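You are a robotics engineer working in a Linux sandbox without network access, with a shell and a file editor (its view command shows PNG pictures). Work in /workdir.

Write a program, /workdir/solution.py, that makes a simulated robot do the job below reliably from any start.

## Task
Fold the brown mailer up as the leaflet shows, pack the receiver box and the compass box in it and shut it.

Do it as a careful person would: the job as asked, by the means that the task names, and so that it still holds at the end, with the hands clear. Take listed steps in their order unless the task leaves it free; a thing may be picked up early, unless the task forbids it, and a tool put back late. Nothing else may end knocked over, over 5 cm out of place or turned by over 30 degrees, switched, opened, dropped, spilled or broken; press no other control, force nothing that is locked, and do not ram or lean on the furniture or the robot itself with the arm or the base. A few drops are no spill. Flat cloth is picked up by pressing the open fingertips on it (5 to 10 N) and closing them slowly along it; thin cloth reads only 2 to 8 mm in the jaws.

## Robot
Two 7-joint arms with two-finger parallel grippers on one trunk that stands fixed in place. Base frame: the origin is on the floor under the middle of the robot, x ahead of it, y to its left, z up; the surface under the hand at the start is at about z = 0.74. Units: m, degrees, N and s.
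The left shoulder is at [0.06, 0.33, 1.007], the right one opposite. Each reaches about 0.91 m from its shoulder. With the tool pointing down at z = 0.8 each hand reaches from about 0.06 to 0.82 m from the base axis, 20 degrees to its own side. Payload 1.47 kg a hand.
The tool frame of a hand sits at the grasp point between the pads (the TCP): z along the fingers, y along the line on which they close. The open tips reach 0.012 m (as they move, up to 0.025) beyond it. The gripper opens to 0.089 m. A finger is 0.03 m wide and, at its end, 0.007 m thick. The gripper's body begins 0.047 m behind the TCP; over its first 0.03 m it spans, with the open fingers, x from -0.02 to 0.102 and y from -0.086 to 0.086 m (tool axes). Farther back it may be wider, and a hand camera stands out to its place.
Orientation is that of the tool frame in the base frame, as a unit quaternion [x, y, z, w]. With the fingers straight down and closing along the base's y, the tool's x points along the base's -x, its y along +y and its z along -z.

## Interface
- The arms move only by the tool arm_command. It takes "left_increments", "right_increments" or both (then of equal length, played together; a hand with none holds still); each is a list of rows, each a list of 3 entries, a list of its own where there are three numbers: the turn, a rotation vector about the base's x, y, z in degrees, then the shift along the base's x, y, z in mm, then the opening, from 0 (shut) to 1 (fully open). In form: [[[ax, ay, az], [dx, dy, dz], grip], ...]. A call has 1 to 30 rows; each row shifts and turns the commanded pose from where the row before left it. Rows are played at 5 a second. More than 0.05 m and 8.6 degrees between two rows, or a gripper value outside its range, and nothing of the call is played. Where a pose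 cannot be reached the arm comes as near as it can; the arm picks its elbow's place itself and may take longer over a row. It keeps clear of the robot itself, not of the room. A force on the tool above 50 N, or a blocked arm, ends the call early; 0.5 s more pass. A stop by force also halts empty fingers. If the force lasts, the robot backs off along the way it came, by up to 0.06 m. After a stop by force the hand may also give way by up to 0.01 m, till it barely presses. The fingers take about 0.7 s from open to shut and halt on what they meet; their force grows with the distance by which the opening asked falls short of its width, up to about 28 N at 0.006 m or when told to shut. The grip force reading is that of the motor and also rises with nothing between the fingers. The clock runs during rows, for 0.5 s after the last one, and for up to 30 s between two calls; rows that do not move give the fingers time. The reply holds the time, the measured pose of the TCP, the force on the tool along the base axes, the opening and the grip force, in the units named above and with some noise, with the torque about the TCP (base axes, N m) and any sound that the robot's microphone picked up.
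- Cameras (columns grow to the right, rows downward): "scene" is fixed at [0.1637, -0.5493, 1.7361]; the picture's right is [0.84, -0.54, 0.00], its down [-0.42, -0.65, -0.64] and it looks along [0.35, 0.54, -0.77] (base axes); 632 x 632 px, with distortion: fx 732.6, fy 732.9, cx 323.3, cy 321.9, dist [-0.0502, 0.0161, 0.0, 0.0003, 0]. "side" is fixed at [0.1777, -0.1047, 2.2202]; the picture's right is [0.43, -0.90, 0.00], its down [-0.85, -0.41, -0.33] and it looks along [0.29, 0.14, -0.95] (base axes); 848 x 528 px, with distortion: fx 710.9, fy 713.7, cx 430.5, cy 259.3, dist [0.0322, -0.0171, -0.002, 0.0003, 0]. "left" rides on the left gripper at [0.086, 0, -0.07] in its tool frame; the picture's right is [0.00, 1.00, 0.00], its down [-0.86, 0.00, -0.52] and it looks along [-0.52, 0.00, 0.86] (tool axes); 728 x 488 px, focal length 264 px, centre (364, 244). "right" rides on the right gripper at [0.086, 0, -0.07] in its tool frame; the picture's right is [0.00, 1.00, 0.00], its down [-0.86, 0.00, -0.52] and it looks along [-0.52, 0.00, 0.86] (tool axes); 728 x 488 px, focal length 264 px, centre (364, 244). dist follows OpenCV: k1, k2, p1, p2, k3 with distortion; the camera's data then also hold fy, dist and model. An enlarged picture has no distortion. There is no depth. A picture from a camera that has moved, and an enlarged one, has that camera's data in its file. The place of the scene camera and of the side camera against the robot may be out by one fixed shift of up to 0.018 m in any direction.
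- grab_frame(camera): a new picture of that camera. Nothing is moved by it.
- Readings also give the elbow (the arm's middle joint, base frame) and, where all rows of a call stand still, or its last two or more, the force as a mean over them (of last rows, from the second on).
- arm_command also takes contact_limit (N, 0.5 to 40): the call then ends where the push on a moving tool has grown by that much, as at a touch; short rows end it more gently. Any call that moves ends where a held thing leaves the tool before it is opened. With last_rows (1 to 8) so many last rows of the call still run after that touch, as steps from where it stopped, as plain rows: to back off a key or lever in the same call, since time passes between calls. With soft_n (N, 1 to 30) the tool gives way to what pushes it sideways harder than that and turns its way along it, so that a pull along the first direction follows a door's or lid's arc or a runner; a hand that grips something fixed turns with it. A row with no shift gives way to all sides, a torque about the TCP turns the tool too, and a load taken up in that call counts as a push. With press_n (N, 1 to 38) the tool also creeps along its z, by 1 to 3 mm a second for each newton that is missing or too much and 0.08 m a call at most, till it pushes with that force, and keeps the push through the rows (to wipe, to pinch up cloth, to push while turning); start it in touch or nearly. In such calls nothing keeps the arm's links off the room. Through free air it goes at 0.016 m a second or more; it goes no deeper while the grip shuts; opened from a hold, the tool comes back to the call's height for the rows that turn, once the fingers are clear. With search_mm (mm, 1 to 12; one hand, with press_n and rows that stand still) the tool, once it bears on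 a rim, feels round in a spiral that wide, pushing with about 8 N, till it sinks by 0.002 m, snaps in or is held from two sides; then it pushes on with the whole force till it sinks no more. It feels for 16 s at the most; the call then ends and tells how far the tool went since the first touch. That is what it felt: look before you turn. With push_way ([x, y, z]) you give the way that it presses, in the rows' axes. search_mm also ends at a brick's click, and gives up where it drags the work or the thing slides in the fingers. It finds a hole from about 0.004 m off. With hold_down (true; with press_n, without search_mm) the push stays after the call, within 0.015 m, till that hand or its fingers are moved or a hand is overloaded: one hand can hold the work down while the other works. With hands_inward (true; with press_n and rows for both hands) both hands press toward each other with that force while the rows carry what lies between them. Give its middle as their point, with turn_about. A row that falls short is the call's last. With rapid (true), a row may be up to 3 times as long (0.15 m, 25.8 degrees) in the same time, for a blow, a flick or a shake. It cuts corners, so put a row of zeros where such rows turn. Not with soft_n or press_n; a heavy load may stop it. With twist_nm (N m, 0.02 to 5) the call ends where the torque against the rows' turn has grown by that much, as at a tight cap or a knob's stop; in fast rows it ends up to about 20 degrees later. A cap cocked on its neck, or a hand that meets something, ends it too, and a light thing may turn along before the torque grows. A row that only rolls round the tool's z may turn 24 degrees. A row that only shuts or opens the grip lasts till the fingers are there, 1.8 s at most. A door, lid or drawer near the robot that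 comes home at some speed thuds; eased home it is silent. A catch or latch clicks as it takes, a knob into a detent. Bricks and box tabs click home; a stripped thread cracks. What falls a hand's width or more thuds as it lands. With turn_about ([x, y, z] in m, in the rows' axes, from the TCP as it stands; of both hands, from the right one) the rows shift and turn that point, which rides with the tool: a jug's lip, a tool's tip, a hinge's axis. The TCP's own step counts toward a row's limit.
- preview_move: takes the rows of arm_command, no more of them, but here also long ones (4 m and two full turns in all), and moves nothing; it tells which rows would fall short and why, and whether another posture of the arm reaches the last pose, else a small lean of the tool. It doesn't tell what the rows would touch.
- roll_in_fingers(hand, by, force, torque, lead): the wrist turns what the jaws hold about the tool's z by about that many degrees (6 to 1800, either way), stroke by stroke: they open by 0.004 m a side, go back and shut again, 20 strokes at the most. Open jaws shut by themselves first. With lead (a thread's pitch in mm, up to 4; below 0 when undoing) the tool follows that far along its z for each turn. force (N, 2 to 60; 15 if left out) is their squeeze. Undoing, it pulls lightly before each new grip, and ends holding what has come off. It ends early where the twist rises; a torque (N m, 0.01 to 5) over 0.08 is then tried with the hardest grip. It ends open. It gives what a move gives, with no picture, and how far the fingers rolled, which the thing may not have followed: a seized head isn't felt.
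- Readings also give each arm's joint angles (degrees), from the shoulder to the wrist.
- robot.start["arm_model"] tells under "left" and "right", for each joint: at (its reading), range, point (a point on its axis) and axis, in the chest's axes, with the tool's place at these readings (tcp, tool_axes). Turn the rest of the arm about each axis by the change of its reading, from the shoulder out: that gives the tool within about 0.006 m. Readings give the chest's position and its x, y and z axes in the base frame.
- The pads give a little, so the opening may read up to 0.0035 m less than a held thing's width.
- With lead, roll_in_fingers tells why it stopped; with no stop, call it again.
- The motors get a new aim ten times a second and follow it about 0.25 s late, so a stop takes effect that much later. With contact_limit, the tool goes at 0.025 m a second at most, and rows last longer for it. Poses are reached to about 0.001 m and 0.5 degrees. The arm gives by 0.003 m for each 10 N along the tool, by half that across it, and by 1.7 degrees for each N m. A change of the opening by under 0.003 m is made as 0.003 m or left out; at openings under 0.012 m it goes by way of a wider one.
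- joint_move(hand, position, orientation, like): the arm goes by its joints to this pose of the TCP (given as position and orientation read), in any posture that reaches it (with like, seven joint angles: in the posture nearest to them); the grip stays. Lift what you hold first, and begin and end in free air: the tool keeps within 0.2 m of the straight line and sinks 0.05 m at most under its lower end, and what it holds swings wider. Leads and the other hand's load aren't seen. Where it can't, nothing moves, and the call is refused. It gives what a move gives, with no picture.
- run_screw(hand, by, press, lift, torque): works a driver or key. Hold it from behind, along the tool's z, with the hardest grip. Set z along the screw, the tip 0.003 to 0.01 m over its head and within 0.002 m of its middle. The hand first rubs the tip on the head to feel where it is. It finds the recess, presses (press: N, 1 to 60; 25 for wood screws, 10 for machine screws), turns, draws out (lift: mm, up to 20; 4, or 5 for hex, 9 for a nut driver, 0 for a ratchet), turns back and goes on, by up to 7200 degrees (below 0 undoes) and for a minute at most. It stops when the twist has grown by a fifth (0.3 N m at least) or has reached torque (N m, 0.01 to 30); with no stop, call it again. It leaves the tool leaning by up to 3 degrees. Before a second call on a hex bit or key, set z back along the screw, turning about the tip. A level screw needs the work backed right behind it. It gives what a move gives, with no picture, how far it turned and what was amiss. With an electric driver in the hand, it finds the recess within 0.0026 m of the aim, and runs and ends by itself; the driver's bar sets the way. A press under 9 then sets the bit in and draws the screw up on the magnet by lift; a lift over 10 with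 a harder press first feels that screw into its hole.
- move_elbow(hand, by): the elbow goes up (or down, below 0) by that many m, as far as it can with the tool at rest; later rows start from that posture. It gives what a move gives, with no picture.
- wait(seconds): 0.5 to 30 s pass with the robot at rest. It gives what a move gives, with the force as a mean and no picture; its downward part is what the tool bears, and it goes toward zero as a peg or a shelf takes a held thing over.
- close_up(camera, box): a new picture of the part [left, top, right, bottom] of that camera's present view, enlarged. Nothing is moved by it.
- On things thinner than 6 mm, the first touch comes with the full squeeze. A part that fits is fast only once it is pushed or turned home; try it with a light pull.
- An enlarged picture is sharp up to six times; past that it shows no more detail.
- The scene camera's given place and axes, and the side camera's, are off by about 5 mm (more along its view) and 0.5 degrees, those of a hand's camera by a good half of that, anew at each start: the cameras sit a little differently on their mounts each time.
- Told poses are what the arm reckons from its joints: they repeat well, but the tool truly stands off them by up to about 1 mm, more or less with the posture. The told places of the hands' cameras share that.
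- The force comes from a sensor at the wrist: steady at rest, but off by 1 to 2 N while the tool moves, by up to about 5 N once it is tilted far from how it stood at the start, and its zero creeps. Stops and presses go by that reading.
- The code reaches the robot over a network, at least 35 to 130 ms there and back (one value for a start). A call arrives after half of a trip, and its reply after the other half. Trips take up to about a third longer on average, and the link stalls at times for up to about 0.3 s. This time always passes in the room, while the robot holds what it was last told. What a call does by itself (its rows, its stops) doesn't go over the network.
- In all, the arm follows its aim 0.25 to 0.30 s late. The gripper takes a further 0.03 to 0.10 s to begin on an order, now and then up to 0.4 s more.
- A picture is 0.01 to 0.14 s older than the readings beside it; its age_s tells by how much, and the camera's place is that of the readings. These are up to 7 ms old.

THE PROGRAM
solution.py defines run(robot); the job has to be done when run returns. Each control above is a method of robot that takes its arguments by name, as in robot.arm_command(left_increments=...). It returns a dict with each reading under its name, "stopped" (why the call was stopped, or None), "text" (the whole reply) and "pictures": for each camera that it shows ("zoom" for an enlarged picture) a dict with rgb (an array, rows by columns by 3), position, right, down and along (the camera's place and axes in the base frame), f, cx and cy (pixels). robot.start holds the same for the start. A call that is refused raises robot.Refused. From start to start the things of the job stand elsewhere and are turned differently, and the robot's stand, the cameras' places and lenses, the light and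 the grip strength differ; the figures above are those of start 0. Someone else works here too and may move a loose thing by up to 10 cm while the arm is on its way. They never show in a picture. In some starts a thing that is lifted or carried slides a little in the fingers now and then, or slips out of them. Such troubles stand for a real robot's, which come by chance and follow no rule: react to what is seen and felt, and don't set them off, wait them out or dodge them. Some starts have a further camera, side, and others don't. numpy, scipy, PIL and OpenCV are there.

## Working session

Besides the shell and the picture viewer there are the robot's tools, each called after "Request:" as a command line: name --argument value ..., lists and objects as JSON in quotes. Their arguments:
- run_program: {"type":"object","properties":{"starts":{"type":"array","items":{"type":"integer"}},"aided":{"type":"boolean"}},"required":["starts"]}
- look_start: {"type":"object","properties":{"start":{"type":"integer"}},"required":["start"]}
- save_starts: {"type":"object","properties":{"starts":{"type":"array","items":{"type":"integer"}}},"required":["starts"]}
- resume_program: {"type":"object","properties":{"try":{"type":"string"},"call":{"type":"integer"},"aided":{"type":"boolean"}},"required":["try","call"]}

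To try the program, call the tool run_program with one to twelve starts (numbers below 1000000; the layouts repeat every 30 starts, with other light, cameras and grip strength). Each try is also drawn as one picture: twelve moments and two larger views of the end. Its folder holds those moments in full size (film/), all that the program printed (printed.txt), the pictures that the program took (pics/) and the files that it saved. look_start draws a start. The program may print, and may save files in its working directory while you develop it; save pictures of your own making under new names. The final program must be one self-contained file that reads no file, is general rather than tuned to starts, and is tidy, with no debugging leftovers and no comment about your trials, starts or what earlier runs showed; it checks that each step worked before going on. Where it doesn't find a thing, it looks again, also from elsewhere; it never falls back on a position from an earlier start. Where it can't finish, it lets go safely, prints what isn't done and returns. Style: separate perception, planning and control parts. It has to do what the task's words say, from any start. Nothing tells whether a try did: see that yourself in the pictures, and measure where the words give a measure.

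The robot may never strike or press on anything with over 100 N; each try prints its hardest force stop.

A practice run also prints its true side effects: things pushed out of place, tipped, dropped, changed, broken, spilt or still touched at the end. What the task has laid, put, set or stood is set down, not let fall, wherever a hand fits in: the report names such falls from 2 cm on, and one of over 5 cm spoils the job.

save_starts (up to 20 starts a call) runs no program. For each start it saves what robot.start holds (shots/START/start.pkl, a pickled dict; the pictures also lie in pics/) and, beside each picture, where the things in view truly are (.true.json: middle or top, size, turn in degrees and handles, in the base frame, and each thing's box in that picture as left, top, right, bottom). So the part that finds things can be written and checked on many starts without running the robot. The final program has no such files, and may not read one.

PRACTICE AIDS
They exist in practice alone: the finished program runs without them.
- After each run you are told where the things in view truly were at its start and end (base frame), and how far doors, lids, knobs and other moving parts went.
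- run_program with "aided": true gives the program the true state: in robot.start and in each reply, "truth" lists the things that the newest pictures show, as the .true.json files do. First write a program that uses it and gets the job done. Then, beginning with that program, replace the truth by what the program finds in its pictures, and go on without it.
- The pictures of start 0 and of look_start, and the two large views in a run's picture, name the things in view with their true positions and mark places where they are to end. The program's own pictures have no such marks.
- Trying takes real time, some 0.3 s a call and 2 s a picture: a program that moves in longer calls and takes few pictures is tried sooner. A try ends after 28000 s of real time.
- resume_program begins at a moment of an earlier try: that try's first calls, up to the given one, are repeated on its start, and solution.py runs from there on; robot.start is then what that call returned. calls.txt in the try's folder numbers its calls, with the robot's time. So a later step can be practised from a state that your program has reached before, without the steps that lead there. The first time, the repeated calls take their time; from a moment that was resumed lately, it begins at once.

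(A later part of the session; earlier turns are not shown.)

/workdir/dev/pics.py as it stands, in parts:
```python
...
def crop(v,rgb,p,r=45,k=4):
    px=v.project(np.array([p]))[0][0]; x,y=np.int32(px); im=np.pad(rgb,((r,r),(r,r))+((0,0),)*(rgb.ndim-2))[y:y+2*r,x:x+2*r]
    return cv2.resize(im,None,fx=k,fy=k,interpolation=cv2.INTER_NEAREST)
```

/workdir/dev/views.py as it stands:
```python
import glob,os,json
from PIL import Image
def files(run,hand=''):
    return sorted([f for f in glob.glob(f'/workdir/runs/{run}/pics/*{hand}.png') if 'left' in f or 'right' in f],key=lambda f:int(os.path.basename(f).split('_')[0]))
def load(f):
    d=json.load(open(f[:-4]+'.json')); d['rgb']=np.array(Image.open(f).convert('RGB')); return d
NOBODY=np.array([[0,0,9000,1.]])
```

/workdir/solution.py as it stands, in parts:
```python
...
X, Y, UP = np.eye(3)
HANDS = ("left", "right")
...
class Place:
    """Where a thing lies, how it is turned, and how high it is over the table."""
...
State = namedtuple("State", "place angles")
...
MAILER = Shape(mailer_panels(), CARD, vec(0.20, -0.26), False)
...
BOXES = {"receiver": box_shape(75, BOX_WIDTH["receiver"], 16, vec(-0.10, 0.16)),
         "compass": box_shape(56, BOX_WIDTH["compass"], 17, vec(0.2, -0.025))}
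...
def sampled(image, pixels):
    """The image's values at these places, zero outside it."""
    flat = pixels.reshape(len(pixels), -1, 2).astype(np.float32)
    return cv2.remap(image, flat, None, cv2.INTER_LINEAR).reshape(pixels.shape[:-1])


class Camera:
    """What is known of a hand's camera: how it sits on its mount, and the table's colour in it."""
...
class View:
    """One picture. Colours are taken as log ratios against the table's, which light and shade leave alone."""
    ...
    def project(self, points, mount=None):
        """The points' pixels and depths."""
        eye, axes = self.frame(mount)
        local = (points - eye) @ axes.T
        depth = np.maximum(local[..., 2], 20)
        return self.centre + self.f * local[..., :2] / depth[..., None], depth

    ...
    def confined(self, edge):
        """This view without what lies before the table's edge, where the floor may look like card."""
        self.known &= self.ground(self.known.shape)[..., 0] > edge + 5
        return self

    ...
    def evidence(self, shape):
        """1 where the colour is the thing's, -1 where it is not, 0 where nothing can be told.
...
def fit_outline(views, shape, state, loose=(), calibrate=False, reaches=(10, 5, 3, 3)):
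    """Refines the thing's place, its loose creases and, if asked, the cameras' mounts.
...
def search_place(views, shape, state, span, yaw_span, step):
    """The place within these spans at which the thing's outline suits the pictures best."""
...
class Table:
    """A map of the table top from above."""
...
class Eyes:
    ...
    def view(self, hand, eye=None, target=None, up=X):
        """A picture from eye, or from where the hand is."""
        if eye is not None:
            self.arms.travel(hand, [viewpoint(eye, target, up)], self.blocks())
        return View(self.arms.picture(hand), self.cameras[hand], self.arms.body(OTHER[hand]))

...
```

```bash
cd /workdir && cat src/c_plan.py
```

```text
# ======================================================================================
# Planning: the arms' postures, and the fingers' paths in the mailer's frame
# ======================================================================================

HAND_SHAPE = [((0, 0, 8), (0, 0, -25), 16), ((0, -36, -45), (0, 36, -45), 17), ((0, -25, -72), (0, 25, -72), 28),
              ((0, 0, -105), (0, 0, -260), 48), ((40, 0, -120), (92, 0, -85), 18), ((-35, 0, -100), (-35, 0, -115), 22)]
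LEAST_BEND = 38
BOX_ROOM = 55
LANE = 265
CARRY_HEIGHT, OVER_WALL = 15, 76
BESIDE_NOTCH = -42
MAILER_LOOKS = np.array([((-60, 130, 300), (-30, 40, 0)), ((-110, 200, 260), (-50, 60, 0)), ((-20, 200, 380), (0, 80, 0))])
Block = namedtuple("Block", "place low high")


def clearance(spheres, block):
    """The least distance between a set of spheres and a block."""
    centres = block.place.local(spheres[:, :3])
    return (np.linalg.norm(centres - np.clip(centres, block.low, block.high), axis=1) - spheres[:, 3]).min()


def separation(a, b):
    """The least distance between two sets of spheres."""
    return (cdist(a[:, :3], b[:, :3]) - a[:, 3:] - b[:, 3]).min()


def chained(links):
    """Spheres (x, y, z, radius) along links that are given by their ends and their radius."""
    return np.array([[*centre, radius] for a, b, radius in links for centre in np.linspace(a, b, 6)])


def hand_body(p, R):
    return chained((p + R @ a, p + R @ b, radius) for a, b, radius in HAND_SHAPE)


class Kinematics:
    """One arm's joints."""

    def __init__(self, start, hand):
        model, chest = start["arm_model"][hand], np.array(start["chest position"]) * 1000
        frame = np.array(start["chest axes"]).T
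        self.side, self.zero, self.range = SIDE[hand], np.array(model["at"]), np.array(model["range"])
        self.range[3, 0] = LEAST_BEND
        self.points = np.array(model["point"]) @ frame.T * 1000 + chest
        self.axes = np.array([frame @ unit(a) for a in model["axis"]])
        self.tcp = frame @ np.array(model["tcp"]) * 1000 + chest
        self.tool = Rotation.from_matrix(frame @ np.array(model["tool_axes"]).T).as_matrix()

    def forward(self, q):
        """The tool's place and axes, and a point on each joint's axis with that axis."""
        turns = Rotation.from_rotvec(self.axes * np.radians(q - self.zero)[:, None]).as_matrix()
        R, t, points, axes = np.eye(3), np.zeros(3), np.empty((7, 3)), np.empty((7, 3))
        for i in range(7):
            points[i], axes[i] = R @ self.points[i] + t, R @ self.axes[i]
            R = R @ turns[i]
            t = points[i] - R @ self.points[i]
        return R @ self.tcp + t, R @ self.tool, points, axes

    def inverse(self, pose, q, relax=0):
        """Joint angles near q for the pose, or None. The first relax steps untwist the arm."""
        q = np.array(q, float)
        for step in range(relax + 15):
            p, R, points, axes = self.forward(q)
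            error = np.r_[(pose.p - p) / 300, np.radians(turn_between(R, pose.R))]
            if step >= relax and np.linalg.norm(error) < 1e-3:
                return q
            J = np.vstack([np.cross(axes, p - points).T / 300, axes.T])
            inverse = J.T @ np.linalg.inv(J @ J.T + 1e-4 * np.eye(6))
            dq = inverse @ error
            if step < relax:
                dq -= (np.eye(7) - inverse @ J) @ np.radians(q * vec(0, 0, 0.3, 0, 0.09, 0, 0.03))
            dq *= min(1, 0.4 / np.abs(dq).max())
            q = np.clip(q + np.degrees(dq), self.range[:, 0] + 2, self.range[:, 1] - 2)
        return None

    def body(self, q):
        """Spheres that cover the arm and its shut hand."""
        p, R, points, axes = self.forward(q)
        elbow, wrist, across = points[3], points[5], axes[5] * self.side
        bend = wrist - axes[4] * np.sign(axes[4] @ (wrist - elbow)) * 180
        links = [(points[1], elbow, 62), (elbow, bend, 50), (bend, wrist - across * 70, 42),
                 (wrist - across * 70, wrist + across * 10, 48), (wrist, p - R[:, 2] * 260, 50)]
        return np.vstack([chained(links), hand_body(p, R)])

    def strain(self, q):
        margin = np.minimum(q - self.range[:, 0], self.range[:, 1] - q)
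        return abs(q[2]) + 0.3 * abs(q[4]) + 0.2 * abs(q[6]) + 4 * np.maximum(0, 25 - margin).sum()

    def posture(self, poses):
        """(strain, joint angles) of the easiest posture from which all the poses can be followed."""
        away = poses[0].p - self.points[0]
        bearing = np.degrees(np.arctan2(away[1], away[0])) * self.side
        best = np.inf, None
        for (twist, bend), roll in product(((0, 60), (-80, 60), (80, 60), (-130, -60), (130, -60)), (0, -120, 120)):
            first = q = self.inverse(poses[0], (bearing, 20, 0, 80, twist, bend, roll), relax=25)
            worst = 0
            for pose in poses:
                q = None if q is None or worst > best[0] else self.inverse(pose, q)
                worst = np.inf if q is None else max(worst, self.strain(q))
            if worst < best[0]:
                best = worst, first
        return best

    def detours(self, here, q_here, there, q_there, blocks, other):
        """How far both ends of a move by the joints may draw back, with the joint angles at its end.
        The shortest that keeps clear of the blocks and of the other arm comes first."""
        cramped = []
        for distance in (0, 70, 140, 210, 280):
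            away = (UP * 0.8 - Y * self.side * 0.6) * distance
            q0, q1 = self.inverse(shifted(here, away), q_here), self.inverse(shifted(there, away), q_there)
            if distance == 0:
                q0, q1 = q_here, q_there
            if q0 is None or q1 is None:
                break
            swept = np.vstack([self.body(q) for q in np.linspace(q0, q1, 20)])
            room = min(separation(swept, other), *(clearance(swept, block) for block in blocks))
            if room > 25:
                yield away, q1
            else:
                cramped.append((room - distance / 100, away, q1))
        yield from (option[1:] for option in sorted(cramped, key=lambda option: -option[0]))


def tip_depth(gap):
    """How far the fingertips reach beyond the TCP at this opening."""
    return np.sqrt(55 ** 2 - (gap / 2 - 9) ** 2) - 30.2


def aimed(wrist, camera):
    """Tool axes for the directions from the fingertips to the wrist and to the camera's side."""
    z = -unit(wrist)
    x = unit(camera - z * (camera @ z))
    return np.column_stack([x, np.cross(z, x), z])


def leaning(toward, angle):
    return UP * cos(angle) + unit(toward) * sin(angle)


def tips_at(point, R, gap=0.0, offset=(0, 0, 0)):
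    """The pose that puts the middle of the fingertips, plus an offset in tool axes, at the point."""
    return Pose(point - R @ (vec(0, 0, tip_depth(gap)) + offset), R, gap)


def touching(point, normal, R):
    """The pose in which the shut fingertips, pushing along normal, touch a plane at the point."""
    corners = np.array([(x, y, -4) for x in (-12, 12) for y in (-6.5, 6.5)])
    n = R.T @ normal
    reach = corners @ n
    weights = np.exp((reach - reach.max()) / 2)
    corner = weights @ corners / weights.sum()
    return tips_at(point, R, 0.0, corner + n * (reach.max() - corner @ n + 4 * np.hypot(n[0], n[2])))


def viewpoint(eye, target, up):
    """The pose in which the hand's camera looks from eye at target, with up at the picture's top."""
    along = unit(target - eye)
    R = aimed(-along, up) @ turn(Y, CAMERA_TILT)
    return Pose(eye - R @ CAMERA_PLACE, R, 0.0)


def flap_axes(outward, angle):
    """Along a flap that is raised by angle, and the way it goes on."""
    return outward * cos(angle) + UP * sin(angle), UP * cos(angle) - outward * sin(angle)


def edge_lift(angle, radius, camera, roll=0.0):
    """The fingers' flat side, leaning over the front wall's edge, carries that edge up by friction.
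    They follow the wall's first turn by the share roll."""
    R = aimed(leaning(Y, 6 + roll * min(angle, 20)), camera)
    along, ahead = flap_axes(-Y, angle)
    edge = vec(BESIDE_NOTCH, -HALF_WIDTH, CARD / 2) + along * radius - ahead * CARD / 2
    return tips_at(edge, R, 0.0, (0, 6.5 * np.sign(R[:, 1] @ Y), 0))


def flap_push(hinge, outward, length, angle, lean, depth, gap=0.0):
    """The fingers' narrow side pushes a flap up: first on its edge, then on its face."""
    R = aimed(leaning(outward, lean), outward)
    along, ahead = flap_axes(outward, angle)
    if angle < 90 - lean:
        pose = tips_at(hinge + along * length - ahead * CARD / 2, R, gap, (-16, 0, -4 - depth))
    else:
        pose = tips_at(hinge + along * (length - depth) - ahead * (4 + CARD / 2), R, gap, (-12, 0, -4))
    floor = touching(UP, -UP, R).p[2]
    return shifted(pose, UP * max(0, floor - pose.p[2]))


def front_wall_push(angle):
    return flap_push(vec(BESIDE_NOTCH, -HALF_WIDTH, CARD / 2), -Y, WALL, angle,
                     np.interp(angle, (20, 60), (22, 30)), np.interp(angle, (45, 65, 90, 120), (7, 18, 20, 12)), 24.0)


def front_wall_way():
    """The fingers swing the front wall up and overfold it."""
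    return [shifted(front_wall_push(15), -Y * 15), *(front_wall_push(a) for a in steps(15, 145, 4))]


def front_wall_pinch(x, lean, angle=90, gap=0.0):
    """The jaws astride the front wall, from the left; the wall stands at angle."""
    pose = tips_at(vec(x, -HALF_WIDTH, 30), aimed(leaning(-X, lean), X))._replace(gap=gap)
    return swung(pose, vec(0, -HALF_WIDTH, CARD / 2), X, 90 - angle)


def card_press(x, y, wrist, gap=0.0):
    """The fingertips on the flat card, leaning over their narrow side."""
    pose = touching(vec(x, y, CARD), -UP, aimed(wrist, wrist * vec(1, 1, 0)))
    return Pose(pose.p + pose.R[:, 2] * (tip_depth(0) - tip_depth(gap)), pose.R, gap)


def blank_press():
    """The fingertips on the base, across the crease from where the front wall is raised."""
    return card_press(BESIDE_NOTCH, 10, vec(-0.55, 0.4, 1))


def blank_touch():
    """The open fingertips on the base, to slide the flat blank."""
    return tips_at(vec(0, 30, CARD), aimed(UP, X), 76)


def lid_push(angle):
    """The fingers lie under the lid's left wing and swing the lid and the back wall forward."""
    along, ahead = flap_axes(Y, angle)
    wrist = leaning(-X, 60)
    crossing = vec(-128, HALF_WIDTH, CARD / 2) + along * 126.5 - ahead * 20
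    pose = tips_at(crossing - wrist * 25 / sin(60), aimed(wrist, UP))
    floor = touching(UP * 2, -UP, pose.R).p[2]
    return shifted(pose, UP * max(0, floor - pose.p[2]))


def lid_press(angle):
    """The fingertips press on the lid near its hinge and overfold the back wall."""
    along, ahead = flap_axes(Y, angle)
    return touching(vec(-66, HALF_WIDTH, CARD / 2) + along * 88 - ahead * CARD / 2, ahead, aimed(vec(-0.75, 0.3, 0.6), UP))


def corner_push(hinge, inward, angle, radius, R):
    """The fingertips swing a flap that points to the left round an upright crease."""
    along, ahead = -X * cos(angle) + inward * sin(angle), X * sin(angle) + inward * cos(angle)
    return touching(hinge + along * radius - ahead * CARD / 2, ahead, R)


def ear_push(end, angle, wall):
    """Folds in the left ear of the front wall (end -1) or the back wall (end 1)."""
    rise, inward = flap_axes(end * Y, wall)
    R = aimed(leaning(-X, 50) - Y * (0.15 if end > 0 else 0), -Y)
    return corner_push(vec(-EAR_X, end * HALF_WIDTH, CARD / 2) + rise * 22, inward, angle, 40, R)


def wall_pinch(y, height, lean, gap=0.0):
    """The jaws astride the left ears or the finished left wall."""
    return tips_at(vec(-EAR_X, y, height), aimed(leaning(-Y, lean), -Y))._replace(gap=gap)


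def side_wall_lift(angle):
    """The right-hand finger's back lies under the left side wall's end and raises it."""
    along, ahead = flap_axes(-X, angle)
    lean, reach = np.interp(angle, (45, 90), (40, 30)), WALL + WALL_TOP + INNER_WALL
    R, gap = aimed(leaning(-X, lean), -Y), 14.0
    inward = np.sign(R[:, 1] @ X)
    depth = np.interp(angle, (20, 45), (15, 18))
    hinge = vec(-HALF_LENGTH, -28, CARD / 2) - ahead * CARD / 2
    if angle < 90 - lean:
        pose = tips_at(hinge + along * reach, R, gap, (0, inward * (gap / 2 + 10), -depth))
    else:
        pose = tips_at(hinge + along * (reach - depth), R, gap, (0, inward * (gap / 2 + 6.5), 0))
    floor = tips_at(UP * 2, R, gap, (0, -inward * (gap / 2 + 6.5), 0)).p[2]
    return shifted(pose, UP * max(0, floor - pose.p[2]))


def side_wall_roll(angle):
    """One finger rolls the left inner wall over by angle while the other backs the outer wall."""
    fold = vec(-HALF_LENGTH, -28, CARD / 2 + WALL)
    top = min(angle, 90)
    hinge = fold + (UP * cos(top) + X * sin(top)) * WALL_TOP
    along, ahead = UP * cos(angle) + X * sin(angle), X * cos(angle) - UP * sin(angle)
    contact = hinge + along * np.interp(angle, (0, 90, 120, 160), (37, 35, 37, 46)) - ahead * CARD / 2
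    lean = np.interp(angle, (0, 90, 160), (30, 20, -5))
    R = aimed(leaning(-X, lean), -Y)
    inward = np.sign(R[:, 1] @ X)
    edge = np.interp(angle, (60, 80), (6.5, 0))
    back = -HALF_LENGTH - np.interp(angle, (80, 110, 145, 160), (10, CARD / 2, CARD / 2, 5))
    gap = max(14.0 if angle < 90 else 0.0, (contact[0] - back) / cos(lean) - edge)
    return tips_at(contact, R, gap, (0, inward * (gap / 2 + edge), 0))


def curled_wall_lift(angle):
    """The jaws, set as half way through the roll, raise a side wall that has sprung back curled."""
    return swung(side_wall_roll(75), vec(-HALF_LENGTH, 0, CARD / 2), Y, angle - 90)


def wall_top_press():
    """The fingertips on top of the left wall, to press its tabs home."""
    return tips_at(vec(-EAR_X, -15, WALL + CARD + 1), aimed(UP, -Y))


def box_grasp(place, width):
    """The jaws shut across a box that stands at this place."""
    return tips_at(place.point(UP * 6), aimed(UP, place.R @ X), width)._replace(gap=0.0)


def box_touch(spot):
    """The fingertips low over a spot in or beside the mailer, leaning away from its walls and its lid."""
    away = spot - np.clip(spot, vec(-HALF_LENGTH, -HALF_WIDTH, 0), vec(HALF_LENGTH, HALF_WIDTH, 0))
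    if away.any():
        return touching(spot + UP * 10, -UP, aimed(leaning(away, 25), away))
    return touching(np.clip(spot, (-55, -25, 12), (55, 20, 12)), -UP, aimed(leaning(-Y, 12), -Y))


def low_way(start, goal, yaw):
    """The places that a box passes just over the table while it turns by yaw."""
    count = int(max(np.linalg.norm(goal - start.origin) / 60, abs(yaw) / 45)) + 2
    return [Place(*p[:2], start.yaw + a, CARRY_HEIGHT) for p, a in zip(np.linspace(start.origin, goal, count), np.linspace(0, yaw, count))]


def parking_ways(box, spot):
    """For either way of gripping a box, the places that it passes on its way aside."""
    return [[start, *low_way(start, spot.origin, 0)] for start in (box, box.moved(0, 0, 180))]


def packing_ways(box, mailer, slot):
    """For each way of gripping and turning a box, the places that it passes: out round the lid's wing,
    in to the side wall, and over that to above the slot, which is an x in the mailer's frame."""
    x, y, _ = mailer.local(box.origin)
    side, ways = np.sign(x), []
    for yaw in wrap(mailer.yaw - 90 - box.yaw, 180) + vec(-180, 0, 180):
        last = np.clip(yaw, -25, 25)
        start = Place(box.x, box.y, mailer.yaw - 90 - yaw)
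        out = low_way(start, mailer.point((side * max(abs(x), LANE), y, 0)), 0)
        along = low_way(out[-1], mailer.point((side * LANE, -15, 0)), yaw - last)
        over = [mailer.moved(side * 165, -15, -90 - last, CARRY_HEIGHT), mailer.moved(side * 150, -15, -90 - last, OVER_WALL),
                mailer.moved(slot, -5, -90, OVER_WALL)]
        ways.append([start, *out, *along[1:], *over])
    return ways


def lid_axes(angle):
    """Along the lid, and the way it shuts; at 0 it stands upright."""
    return flap_axes(Y, 90 + angle)


def tuck_pinch(angle, lid=0.0, gap=0.0):
    """The jaws on the tuck flap's left end."""
    along, _ = lid_axes(lid + angle)
    crease = LID_CREASE + lid_axes(lid)[0] * LID
    return tips_at(crease + along * 27 - X * 48, aimed(-X, -along))._replace(gap=gap)


def wing_push(angle, lid):
    """Folds in the left wing of the lid."""
    rise, inward = lid_axes(lid)
    return corner_push(LID_CREASE - X * WING_X + rise * 60, inward, angle, 35, aimed(leaning(-X, 80), -Y))


def wall_press():
    """The fingers lie on the left wall's top, clear of the wing."""
    R = aimed(leaning(-X, 68), -Y)
    return tips_at(vec(-90, -12, WALL + CARD), R, 0.0, (0, -6.5 * np.sign(R[:, 1] @ UP), 0))


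def lid_shut(lid, tuck=None, lean=0.0):
    """The rear fingertip bears on the lid; with tuck, the front one folds the tuck flap that far."""
    along, ahead = lid_axes(lid)
    crease, reach = LID_CREASE + along * LID - X * 12, 27
    rear, gap = crease - along * reach - ahead * CARD / 2, 85.0
    if tuck is not None:
        along, ahead = lid_axes(lid + tuck)
        gap, lean = np.linalg.norm(crease + along * reach - ahead * CARD / 2 - rear), lid + tuck / 2 - 90
    R = aimed(leaning(-Y, lean), X)
    return tips_at(rear, R, gap, (0, np.sign(R[:, 1] @ Y) * gap / 2, 0))


def raising_strain(models, place, holder):
    """How hard it is on the arms to raise the front wall of a blank at this place while this hand holds it down."""
    def at(*poses):
        return [place.pose(mirrored(pose, SIDE[holder])) for pose in poses]
    holding, working = models[holder], models[OTHER[holder]]
    held, q_held = holding.posture(at(blank_press()))
    if q_held is None:
        return np.inf
    lifts = [at(shifted(edge_lift(0, WALL, camera), UP * 110), edge_lift(52, WALL, camera)) for camera in (X, -X)]
    lifted, q = min(map(working.posture, lifts), key=lambda posture: posture[0])
    if q is None:
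        return np.inf
    cramped = max(0, 25 - separation(holding.body(q_held), working.body(q)))
    push = at(*front_wall_way()[::3])
    return max(held, lifted, working.posture([shifted(push[0], UP * 70), *push])[0]) + 3 * cramped


def drag_way(start, goal):
    """The places that the mailer passes: first it is slid, then it is turned."""
    slide = np.linspace((start.x, start.y), (goal.x, goal.y), 6)
    return [Place(x, y, start.yaw) for x, y in slide] + \
           [Place(goal.x, goal.y, start.yaw + a) for a in steps(0, wrap(goal.yaw - start.yaw), 10)[1:]]


def dragging_way(models, start, goal, grasp):
    """The hand that drags the mailer with this grasp, the right one unless that is hard, and its poses."""
    paths = [[place.pose(pose) for place in drag_way(start, goal)] for pose in (grasp, swung(grasp, grasp.p, grasp.R[:, 2], 180))]
    return min(product(HANDS, paths), key=lambda way: models[way[0]].posture(way[1])[0] + 60 * (way[0] == "left"))


def patch(place, x0, x1, y0, y1):
    return place.point([(x0, y0, 0), (x1, y0, 0), (x1, y1, 0), (x0, y1, 0)])


def inner_place(table, goal):
    """Where the mailer goes once its lid no longer lies on the table."""
    return Place(max(510, table.edge + 95), goal.y, goal.yaw)


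def crowding(table, places):
    """By how much the blank at these places comes too near to what stands on the table."""
    outline = np.vstack([np.c_[panel.outline, np.zeros(len(panel.outline))] for panel in MAILER.panels.values()])
    return max(0, 24 - table.at(table.room, np.vstack([place.point(outline) for place in places])).min())


def blank_ground(start, goal):
    """The parts of the table that the blank passes over."""
    blank = [face for face in faces(MAILER, State(Place(0, 0, 0), {})) if np.ptp(face[:, 2]) == 0]
    return [place.point(face) for place in drag_way(start, goal) for face in blank]


def needed_ground(table, start, goal):
    """The parts of the table that the mailer and the fingers sweep, from the front wall's raising on."""
    ground = blank_ground(start, goal) + [patch(start, -85, 85, -180, -110), patch(goal, -270, -120, 150, 220)]
    ground += [patch(place, -220, 220, -70, 70) for place in drag_way(goal, inner_place(table, goal))]
    return ground + [patch(inner_place(table, goal), *span) for span in ((-290, 290, -95, 100), (-170, 170, 100, 140))]


def raising_place(table, models, start):
    """The nearest place toward the table's middle at which the arms raise the front wall with ease, or else the easiest."""
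    best = np.inf, start
    for share in steps(0, 1, 0.25):
        place = Place(start.x + share * (550 - start.x), start.y * (1 - share), start.yaw)
        if best[0] > 90 and not (share and crowding(table, [place])):
            strain = min(raising_strain(models, place, holder) for holder in HANDS)
            best = (strain, place) if strain < best[0] - 10 else best
    return best[1]


def folding_place(table, start, boxes):
    """Where to lay the blank: front wall toward the robot, clear of what is on the table."""
    def cost(goal):
        free = table.distance(table.cover(needed_ground(table, start, goal)))
        in_the_way = sum(table.at(free, [box.origin])[0] < BOX_ROOM for box in boxes)
        off_middle = abs(goal.y) + 0.4 * abs(goal.x - 490) + max(0, table.edge + 90 - goal.x)
        return 40 * crowding(table, drag_way(start, goal)[2:]) + 60 * in_the_way + off_middle
    return min((Place(table.edge + x, y, -90) for x in (58, 70, 85, 100, 120) for y in range(-75, 76, 25)), key=cost)


def parking_place(table, ground, box, hand):
    """The nearest spot on the hand's side where the box is out of the way, or None if it is so already."""
    free = table.distance(table.cover(ground))
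    if table.at(free, [box.origin])[0] >= BOX_ROOM:
        return None
    shoulder = vec(60, 0, TABLE) + OUTWARD[hand] * 330
    short = np.maximum(0, BOX_ROOM + 20 - free) + np.maximum(0, 75 - table.room) + np.maximum(0, table.edge + 65 - table.GRID[..., 0])
    far = np.maximum(0, np.linalg.norm(table.GRID - shoulder, axis=2) - 680)
    cost = 20 * (short + far) + np.linalg.norm(table.GRID - box.origin, axis=2)
    return Place(*table.GRID.reshape(-1, 3)[cost.argmin(), :2], box.yaw)
```

```bash
cd /workdir && cat > /tmp/t113.py <<'EOF'
exec(open('/workdir/solution.py').read())
exec(open('/workdir/dev/views.py').read())
import sys
fs=files('077_start113')
fs=[f for f in fs if not os.path.basename(f).startswith('000')][:6]
cams={h:Camera() for h in HANDS}
views=[View(load(f),cams['left' if 'left' in f else 'right'],NOBODY) for f in fs]
t=Table(views[:2]); print('edge',t.edge, {h:c.table for h,c in cams.items()})
views=[v.confined(t.edge) for v in views]
shape=BOXES['compass']
reach = Table.GRID[:150, 35:-35] + UP * shape.thickness
each=[sampled(view.evidence(shape), view.project(reach)[0]) for view in views]
seen=np.max(each,axis=0)
im=np.vstack([np.hstack(each[:3]),np.hstack(each[3:6])])
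cv2.imwrite('/tmp/ev.png',cv2.resize(np.uint8(127+127*im[::1,::1]),None,fx=2,fy=2))
size=50
patches = cv2.GaussianBlur(np.maximum(seen, 0), (0, 0), size / 3 / Table.CELL)
for i in range(8):
    spot = reach.reshape(-1, 3)[patches.argmax()]; m=patches.max()
    patches[np.linalg.norm(reach - spot, axis=2) < size] = 0
    state = search_place(views, shape, State(Place(*spot[:2], 0), {}), (size / 2, size / 2), 180, 3 + size / 25)
    fit=fit_outline(views, shape, state)
    print(spot,m,fit)
EOF
python3 /tmp/t113.py; python3 - <<'EOF'
from PIL import Image
ims=[Image.open(f'/workdir/runs/077_start113/pics/{n}.png') for n in ('005_left','010_right')]
o=Image.new('RGB',(728*2,488))
for i,m in enumerate(ims): o.paste(m,(728*i,0))
o.save('/tmp/o.png')
EOF
```

```text
edge 432.0 {'left': (array([-0.075, -0.035]), np.float32(5.1709414)), 'right': (array([-0.035, -0.075]), np.float32(5.1361384))}
[488. 436. 757.] 0.9066313 Fit(state=State(place=<__main__.Place object at 0x7fab40468150>, angles={}), found=15, share=np.float64(0.10416666666666667))
[584. 420. 757.] 0.90401024 Fit(state=State(place=<__main__.Place object at 0x7fab258913d0>, angles={}), found=21, share=np.float64(0.15))
[596. 472. 757.] 0.83503896 Fit(state=State(place=<__main__.Place object at 0x7fab40468150>, angles={}), found=14, share=np.float64(0.15053763440860216))
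[484. 488. 757.] 0.81672925 Fit(state=State(place=<__main__.Place object at 0x7fab258935d0>, angles={}), found=15, share=np.float64(0.1282051282051282))
[636. 416. 757.] 0.7838109 Fit(state=State(place=<__main__.Place object at 0x7fab40468150>, angles={}), found=35, share=np.float64(0.30434782608695654))
[ 644. -352.  757.] 0.7585916 Fit(state=State(place=<__main__.Place object at 0x7fab25893250>, angles={}), found=101, share=np.float64(0.7372262773722628))
[532. 412. 757.] 0.73379946 Fit(state=State(place=<__main__.Place object at 0x7fab40468150>, angles={}), found=14, share=np.float64(0.08917197452229299))
[620. 516. 757.] 0.6552116 Fit(state=State(place=<__main__.Place object at 0x7fab25892450>, angles={}), found=18, share=np.float64(0.18947368421052632))
```

View /tmp/o.png

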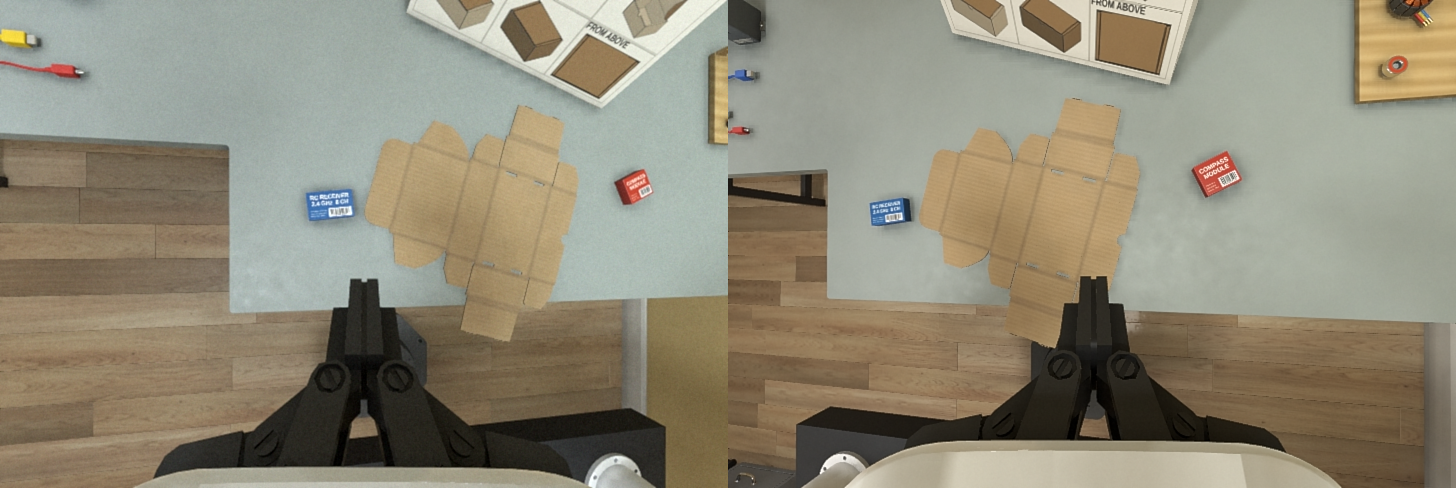

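View /tmp/ev.png

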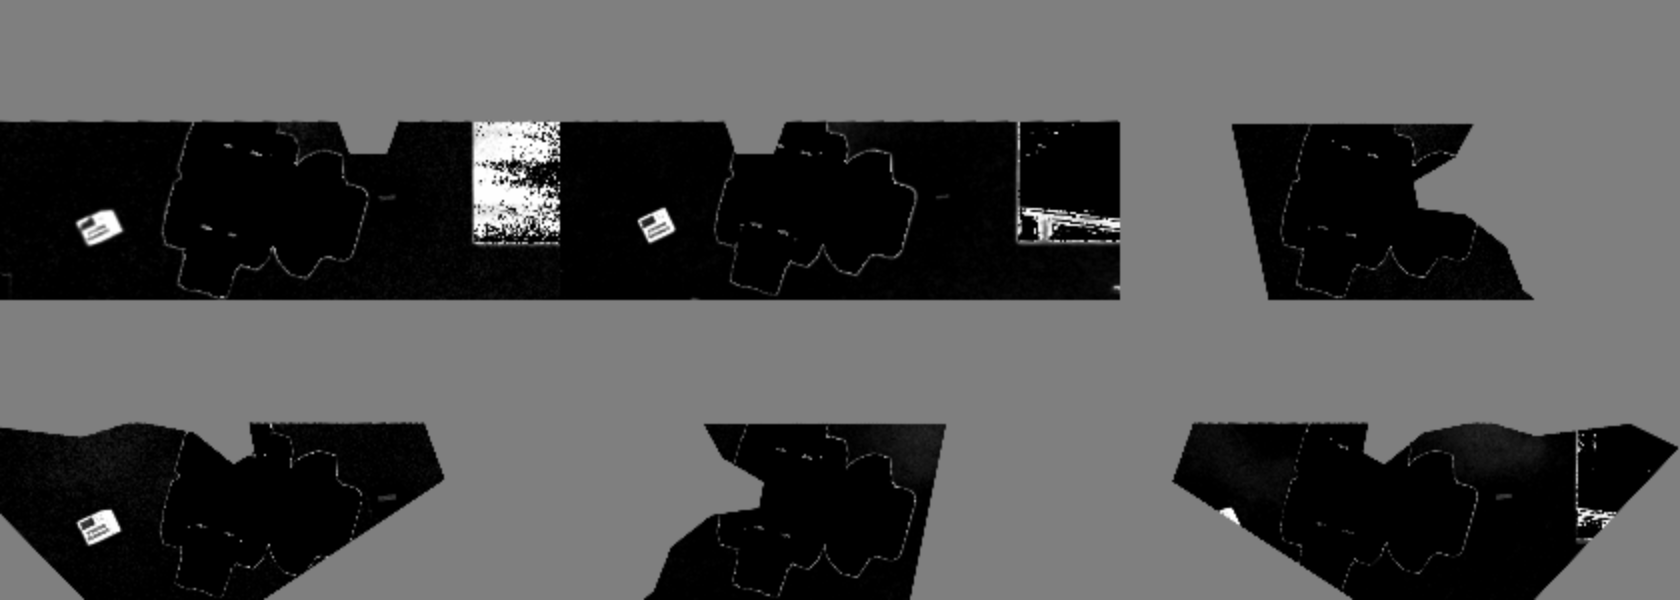

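```bash
cd /workdir && cat > /tmp/trank.py <<'EOF'
exec(open('/workdir/solution.py').read())
exec(open('/workdir/dev/views.py').read())
import sys
from multiprocessing import Pool
def one(run):
    fs=files(run)
    fs=[f for f in fs if not os.path.basename(f).startswith('000')][:6]
    if len(fs)<6: return ''
    cams={h:Camera() for h in HANDS}
    views=[View(load(f),cams['left' if 'left' in f else 'right'],NOBODY) for f in fs]
    t=Table(views[:2])
    views=[v.confined(t.edge) for v in views]
    out=run+' '
    for name,shape,size,vs in (('m',MAILER,240,views[:2]),('r',BOXES['receiver'],50,views),('c',BOXES['compass'],50,views),('r2',BOXES['receiver'],50,views[:2]),('c2',BOXES['compass'],50,views[:2])):
        reach = Table.GRID[:150, 35:-35] + UP * shape.thickness
        seen=np.maximum(np.max([sampled(view.evidence(shape), view.project(reach)[0]) for view in vs],axis=0),0)
        for mode in (0,1):
            patches = cv2.GaussianBlur(seen, (0, 0), size / 3 / Table.CELL)
            if mode: patches=patches-cv2.GaussianBlur(seen, (0, 0), size / Table.CELL)
            rank=None
            for i in range(8):
                spot = reach.reshape(-1, 3)[patches.argmax()]; m=patches.max()
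                patches[np.linalg.norm(reach - spot, axis=2) < size] = -1
                state = search_place(vs, shape, State(Place(*spot[:2], 0), {}), (size / 2, size / 2), 180, 3 + size / 25)
                fit=fit_outline(vs, shape, state)
                if fit.share>0.45 and fit.found>20: rank=i;break
            out+=f'{name}:{rank}({fit.share:.2f}) '
    return out
runs=sorted(os.path.basename(r) for r in glob.glob('/workdir/runs/07[67]_*'))
with Pool(os.cpu_count()) as p:
    for o in p.imap(one,runs): print(o,flush=True)
EOF
nproc; time python3 /tmp/trank.py
```

```text
2
076_start60 m:0(0.90) m:0(0.91) r:0(0.86) r:0(0.86) c:0(0.81) c:0(0.81) r2:0(0.91) r2:0(0.91) c2:0(0.90) c2:0(0.90) 
076_start61 m:0(0.91) m:0(0.90) r:0(0.61) r:0(0.61) c:0(0.62) c:0(0.62) r2:0(0.64) r2:0(0.64) c2:0(0.62) c2:0(0.61) 
076_start62 m:0(0.76) m:0(0.76) r:0(0.60) r:0(0.60) c:1(0.51) c:0(0.51) r2:0(0.69) r2:0(0.69) c2:2(0.59) c2:0(0.59) 
076_start63 m:0(0.64) m:0(0.64) r:0(0.49) r:0(0.49) c:0(0.60) c:0(0.60) r2:0(0.68) r2:0(0.69) c2:0(0.72) c2:0(0.72) 
076_start64 m:1(0.71) m:1(0.70) r:1(0.54) r:1(0.54) c:0(0.52) c:0(0.52) r2:0(0.55) r2:0(0.54) c2:0(0.71) c2:0(0.71) 
076_start66 m:0(0.72) m:0(0.71) r:0(0.51) r:0(0.51) c:0(0.55) c:0(0.55) r2:0(0.70) r2:0(0.70) c2:0(0.78) c2:0(0.78) 
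076_start67 m:0(0.73) m:0(0.72) r:0(0.72) r:0(0.72) c:0(0.80) c:0(0.80) r2:0(0.76) r2:0(0.76) c2:0(0.91) c2:0(0.91) 
076_start68 m:0(0.78) m:0(0.77) r:0(0.78) r:0(0.78) c:0(0.65) c:0(0.65) r2:0(0.82) r2:0(0.82) c2:0(0.71) c2:0(0.71) 
076_start75 m:0(0.81) m:0(0.81) r:4(0.47) r:None(0.00) c:0(0.79) c:0(0.79) r2:0(0.68) r2:0(0.68) c2:0(0.57) c2:0(0.57) 
076_start79 m:0(0.59) m:0(0.59) r:0(0.61) r:0(0.61) c:0(0.46) c:0(0.46) r2:0(0.58) r2:0(0.58) c2:0(0.50) c2:0(0.50) 
076_start81 m:0(0.60) m:0(0.60) r:None(0.10) r:None(0.00) c:0(0.61) c:0(0.59) r2:0(0.53) r2:0(0.53) c2:0(0.66) c2:0(0.66) 
076_start86 m:0(0.68) m:1(0.67) r:0(0.56) r:0(0.55) c:0(0.49) c:0(0.48) r2:0(0.70) r2:0(0.70) c2:0(0.54) c2:0(0.54) 
077_start100 m:0(0.85) m:0(0.85) r:0(0.59) r:0(0.59) c:2(0.86) c:0(0.86) r2:0(0.61) r2:0(0.61) c2:2(0.92) c2:2(0.92) 
077_start102 m:0(0.77) m:0(0.77) r:0(0.79) r:0(0.79) c:0(0.71) c:0(0.71) r2:0(0.74) r2:0(0.74) c2:0(0.58) c2:0(0.58) 
077_start103 m:1(0.95) m:1(0.94) r:0(0.76) r:0(0.76) c:0(0.65) c:0(0.65) r2:0(0.66) r2:0(0.66) c2:0(0.81) c2:0(0.81) 
077_start104 m:1(0.62) m:1(0.62) r:None(0.12) r:None(0.00) c:0(0.63) c:0(0.65) r2:0(0.49) r2:0(0.48) c2:0(0.54) c2:0(0.56) 
077_start106 m:0(0.66) m:0(0.66) r:0(0.53) r:0(0.53) c:1(0.72) c:0(0.72) r2:0(0.59) r2:0(0.59) c2:2(0.75) c2:0(0.75) 
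077_start107 m:0(0.74) m:0(0.74) r:0(0.52) r:0(0.52) c:0(0.77) c:0(0.77) r2:0(0.59) r2:0(0.59) c2:0(0.82) c2:0(0.82) 
077_start108 m:0(0.91) m:0(0.91) r:0(0.75) r:0(0.75) c:0(0.56) c:0(0.56) r2:0(0.94) r2:0(0.94) c2:1(0.62) c2:0(0.62) 
077_start110 m:0(0.85) m:0(0.85) r:0(0.68) r:0(0.68) c:0(0.70) c:0(0.70) r2:0(0.78) r2:0(0.78) c2:2(0.78) c2:0(0.80) 
077_start112 m:0(0.94) m:0(0.94) r:0(0.58) r:0(0.58) c:0(0.71) c:0(0.71) r2:0(0.52) r2:0(0.52) c2:0(0.73) c2:0(0.73) 
077_start113 m:0(0.71) m:0(0.71) r:0(0.57) r:0(0.59) c:5(0.74) c:0(0.74) r2:0(0.73) r2:0(0.73) c2:6(0.75) c2:0(0.77) 
077_start118 m:0(0.69) m:0(0.69) r:0(0.71) r:0(0.72) c:0(0.74) c:0(0.74) r2:0(0.64) r2:0(0.64) c2:0(0.64) c2:0(0.64) 
077_start99 m:0(0.55) m:0(0.54) r:0(0.64) r:0(0.64) c:0(0.51) c:0(0.48) r2:0(0.66) r2:0(0.65) c2:0(0.54) c2:0(0.54) 
real	3m10.021s
user	6m3.538s
sys	0m5.590s
```

```bash
cd /workdir && cat runs/077_start103/printed.txt; ls runs/077_start103/pics | grep png | sort -n | tail -24; tail -150 runs/077_start103/calls.txt | cut -c1-200 | head -120
```

```text
Trying to shut the lid: the lid stands at 53 degrees.
Trying to shut the lid: the lid stands at 53 degrees.
Trying to shut the lid: the lid stands at 53 degrees.
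The mailer is folded, packed and shut.
473_left.png
494_left.png
502_right.png
507_right.png
510_right.png
532_right.png
537_right.png
548_left.png
567_left.png
581_left.png
592_left.png
604_right.png
617_right.png
635_right.png
659_right.png
667_right.png
681_right.png
705_right.png
713_right.png
728_right.png
752_right.png
760_right.png
774_right.png
802_right.png
592 1400.5 s joint_move
593 1402.0 s arm_command
594 1404.0 s arm_command
595 1405.9 s arm_command
596 1408.8 s joint_move
597 1410.5 s arm_command
598 1411.6 s wait
599 1411.8 s grab_frame
600 1414.3 s arm_command
601 1416.4 s joint_move
602 1417.9 s arm_command
603 1419.7 s arm_command
604 1421.7 s joint_move
605 1423.2 s arm_command
606 1424.4 s wait
607 1424.6 s grab_frame
608 1427.0 s arm_command
609 1431.2 s joint_move
610 1432.7 s arm_command
611 1437.4 s arm_command
612 1438.7 s arm_command
613 1440.0 s arm_command
614 1441.5 s arm_command
615 1443.0 s arm_command
616 1444.4 s arm_command
617 1446.2 s arm_command
618 1447.1 s joint_move
619 1448.6 s arm_command
620 1449.7 s wait
621 1449.9 s grab_frame
622 1452.6 s arm_command
623 1454.5 s arm_command
624 1457.5 s joint_move
625 1458.9 s arm_command
626 1462.5 s arm_command
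627 1468.6 s arm_command
628 1475.9 s arm_command
629 1476.8 s arm_command
630 1480.7 s arm_command
631 1496.4 s wait
632 1497.9 s arm_command
633 1499.2 s arm_command
634 1500.5 s arm_command
635 1502.0 s arm_command
636 1503.7 s arm_command
637 1507.8 s joint_move
638 1509.3 s arm_command
639 1511.3 s arm_command
640 1513.2 s arm_command
641 1516.0 s joint_move
642 1517.9 s arm_command
643 1519.0 s wait
644 1519.1 s grab_frame
645 1521.9 s arm_command
646 1524.0 s joint_move
647 1525.5 s arm_command
648 1527.3 s arm_command
649 1531.0 s joint_move
650 1532.6 s arm_command
651 1533.8 s wait
652 1533.9 s grab_frame
653 1536.3 s arm_command
654 1540.4 s joint_move
655 1541.9 s arm_command
656 1546.8 s arm_command
657 1548.1 s arm_command
658 1549.4 s arm_command
659 1550.9 s arm_command
660 1552.7 s arm_command
661 1554.2 s arm_command
662 1555.9 s arm_command
663 1556.8 s joint_move
664 1558.3 s arm_command
665 1559.6 s wait
666 1559.8 s grab_frame
667 1562.5 s arm_command
668 1564.4 s arm_command
669 1568.1 s joint_move
670 1570.4 s arm_command
671 1573.9 s arm_command
672 1580.2 s arm_command
673 1587.0 s arm_command
674 1587.9 s arm_command
675 1591.8 s arm_command
676 1607.4 s wait
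677 1609.0 s arm_command
678 1610.5 s arm_command
679 1612.0 s arm_command
680 1613.5 s arm_command
681 1615.3 s arm_command
682 1619.4 s joint_move
683 1620.9 s arm_command
684 1623.8 s arm_command
685 1625.7 s arm_command
686 1629.3 s joint_move
687 1631.8 s arm_command
688 1633.0 s wait
689 1633.3 s grab_frame
690 1636.2 s arm_command
691 1640.3 s joint_move
692 1641.8 s arm_command
693 1643.5 s arm_command
694 1645.6 s joint_move
695 1647.1 s arm_command
696 1648.2 s wait
697 1648.4 s grab_frame
698 1651.0 s arm_command
699 1655.1 s joint_move
700 1656.6 s arm_command
701 1661.3 s arm_command
702 1662.6 s arm_command
703 1663.9 s arm_command
704 1665.5 s arm_command
705 1667.2 s arm_command
706 1668.5 s arm_command
707 1671.0 s arm_command
708 1671.9 s joint_move
709 1673.5 s arm_command
710 1674.6 s wait
711 1674.8 s grab_frame
```

```bash
cd /workdir && python3 - <<'EOF'
from PIL import Image, ImageDraw
names=['604_right','617_right','635_right','659_right','667_right','681_right','705_right','713_right','728_right','752_right','774_right','802_right']
o=Image.new('RGB',(4*450,3*354))
for i,n in enumerate(names):
    m=Image.open(f'/workdir/runs/077_start103/pics/{n}.png').crop((200,60,500,296)).resize((450,354),Image.LANCZOS)
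    ImageDraw.Draw(m).text((4,4),n,fill=(255,0,0))
    o.paste(m,(450*(i%4),354*(i//4)))
o.save('/tmp/o.png')
EOF
```

```text
(no output)
```

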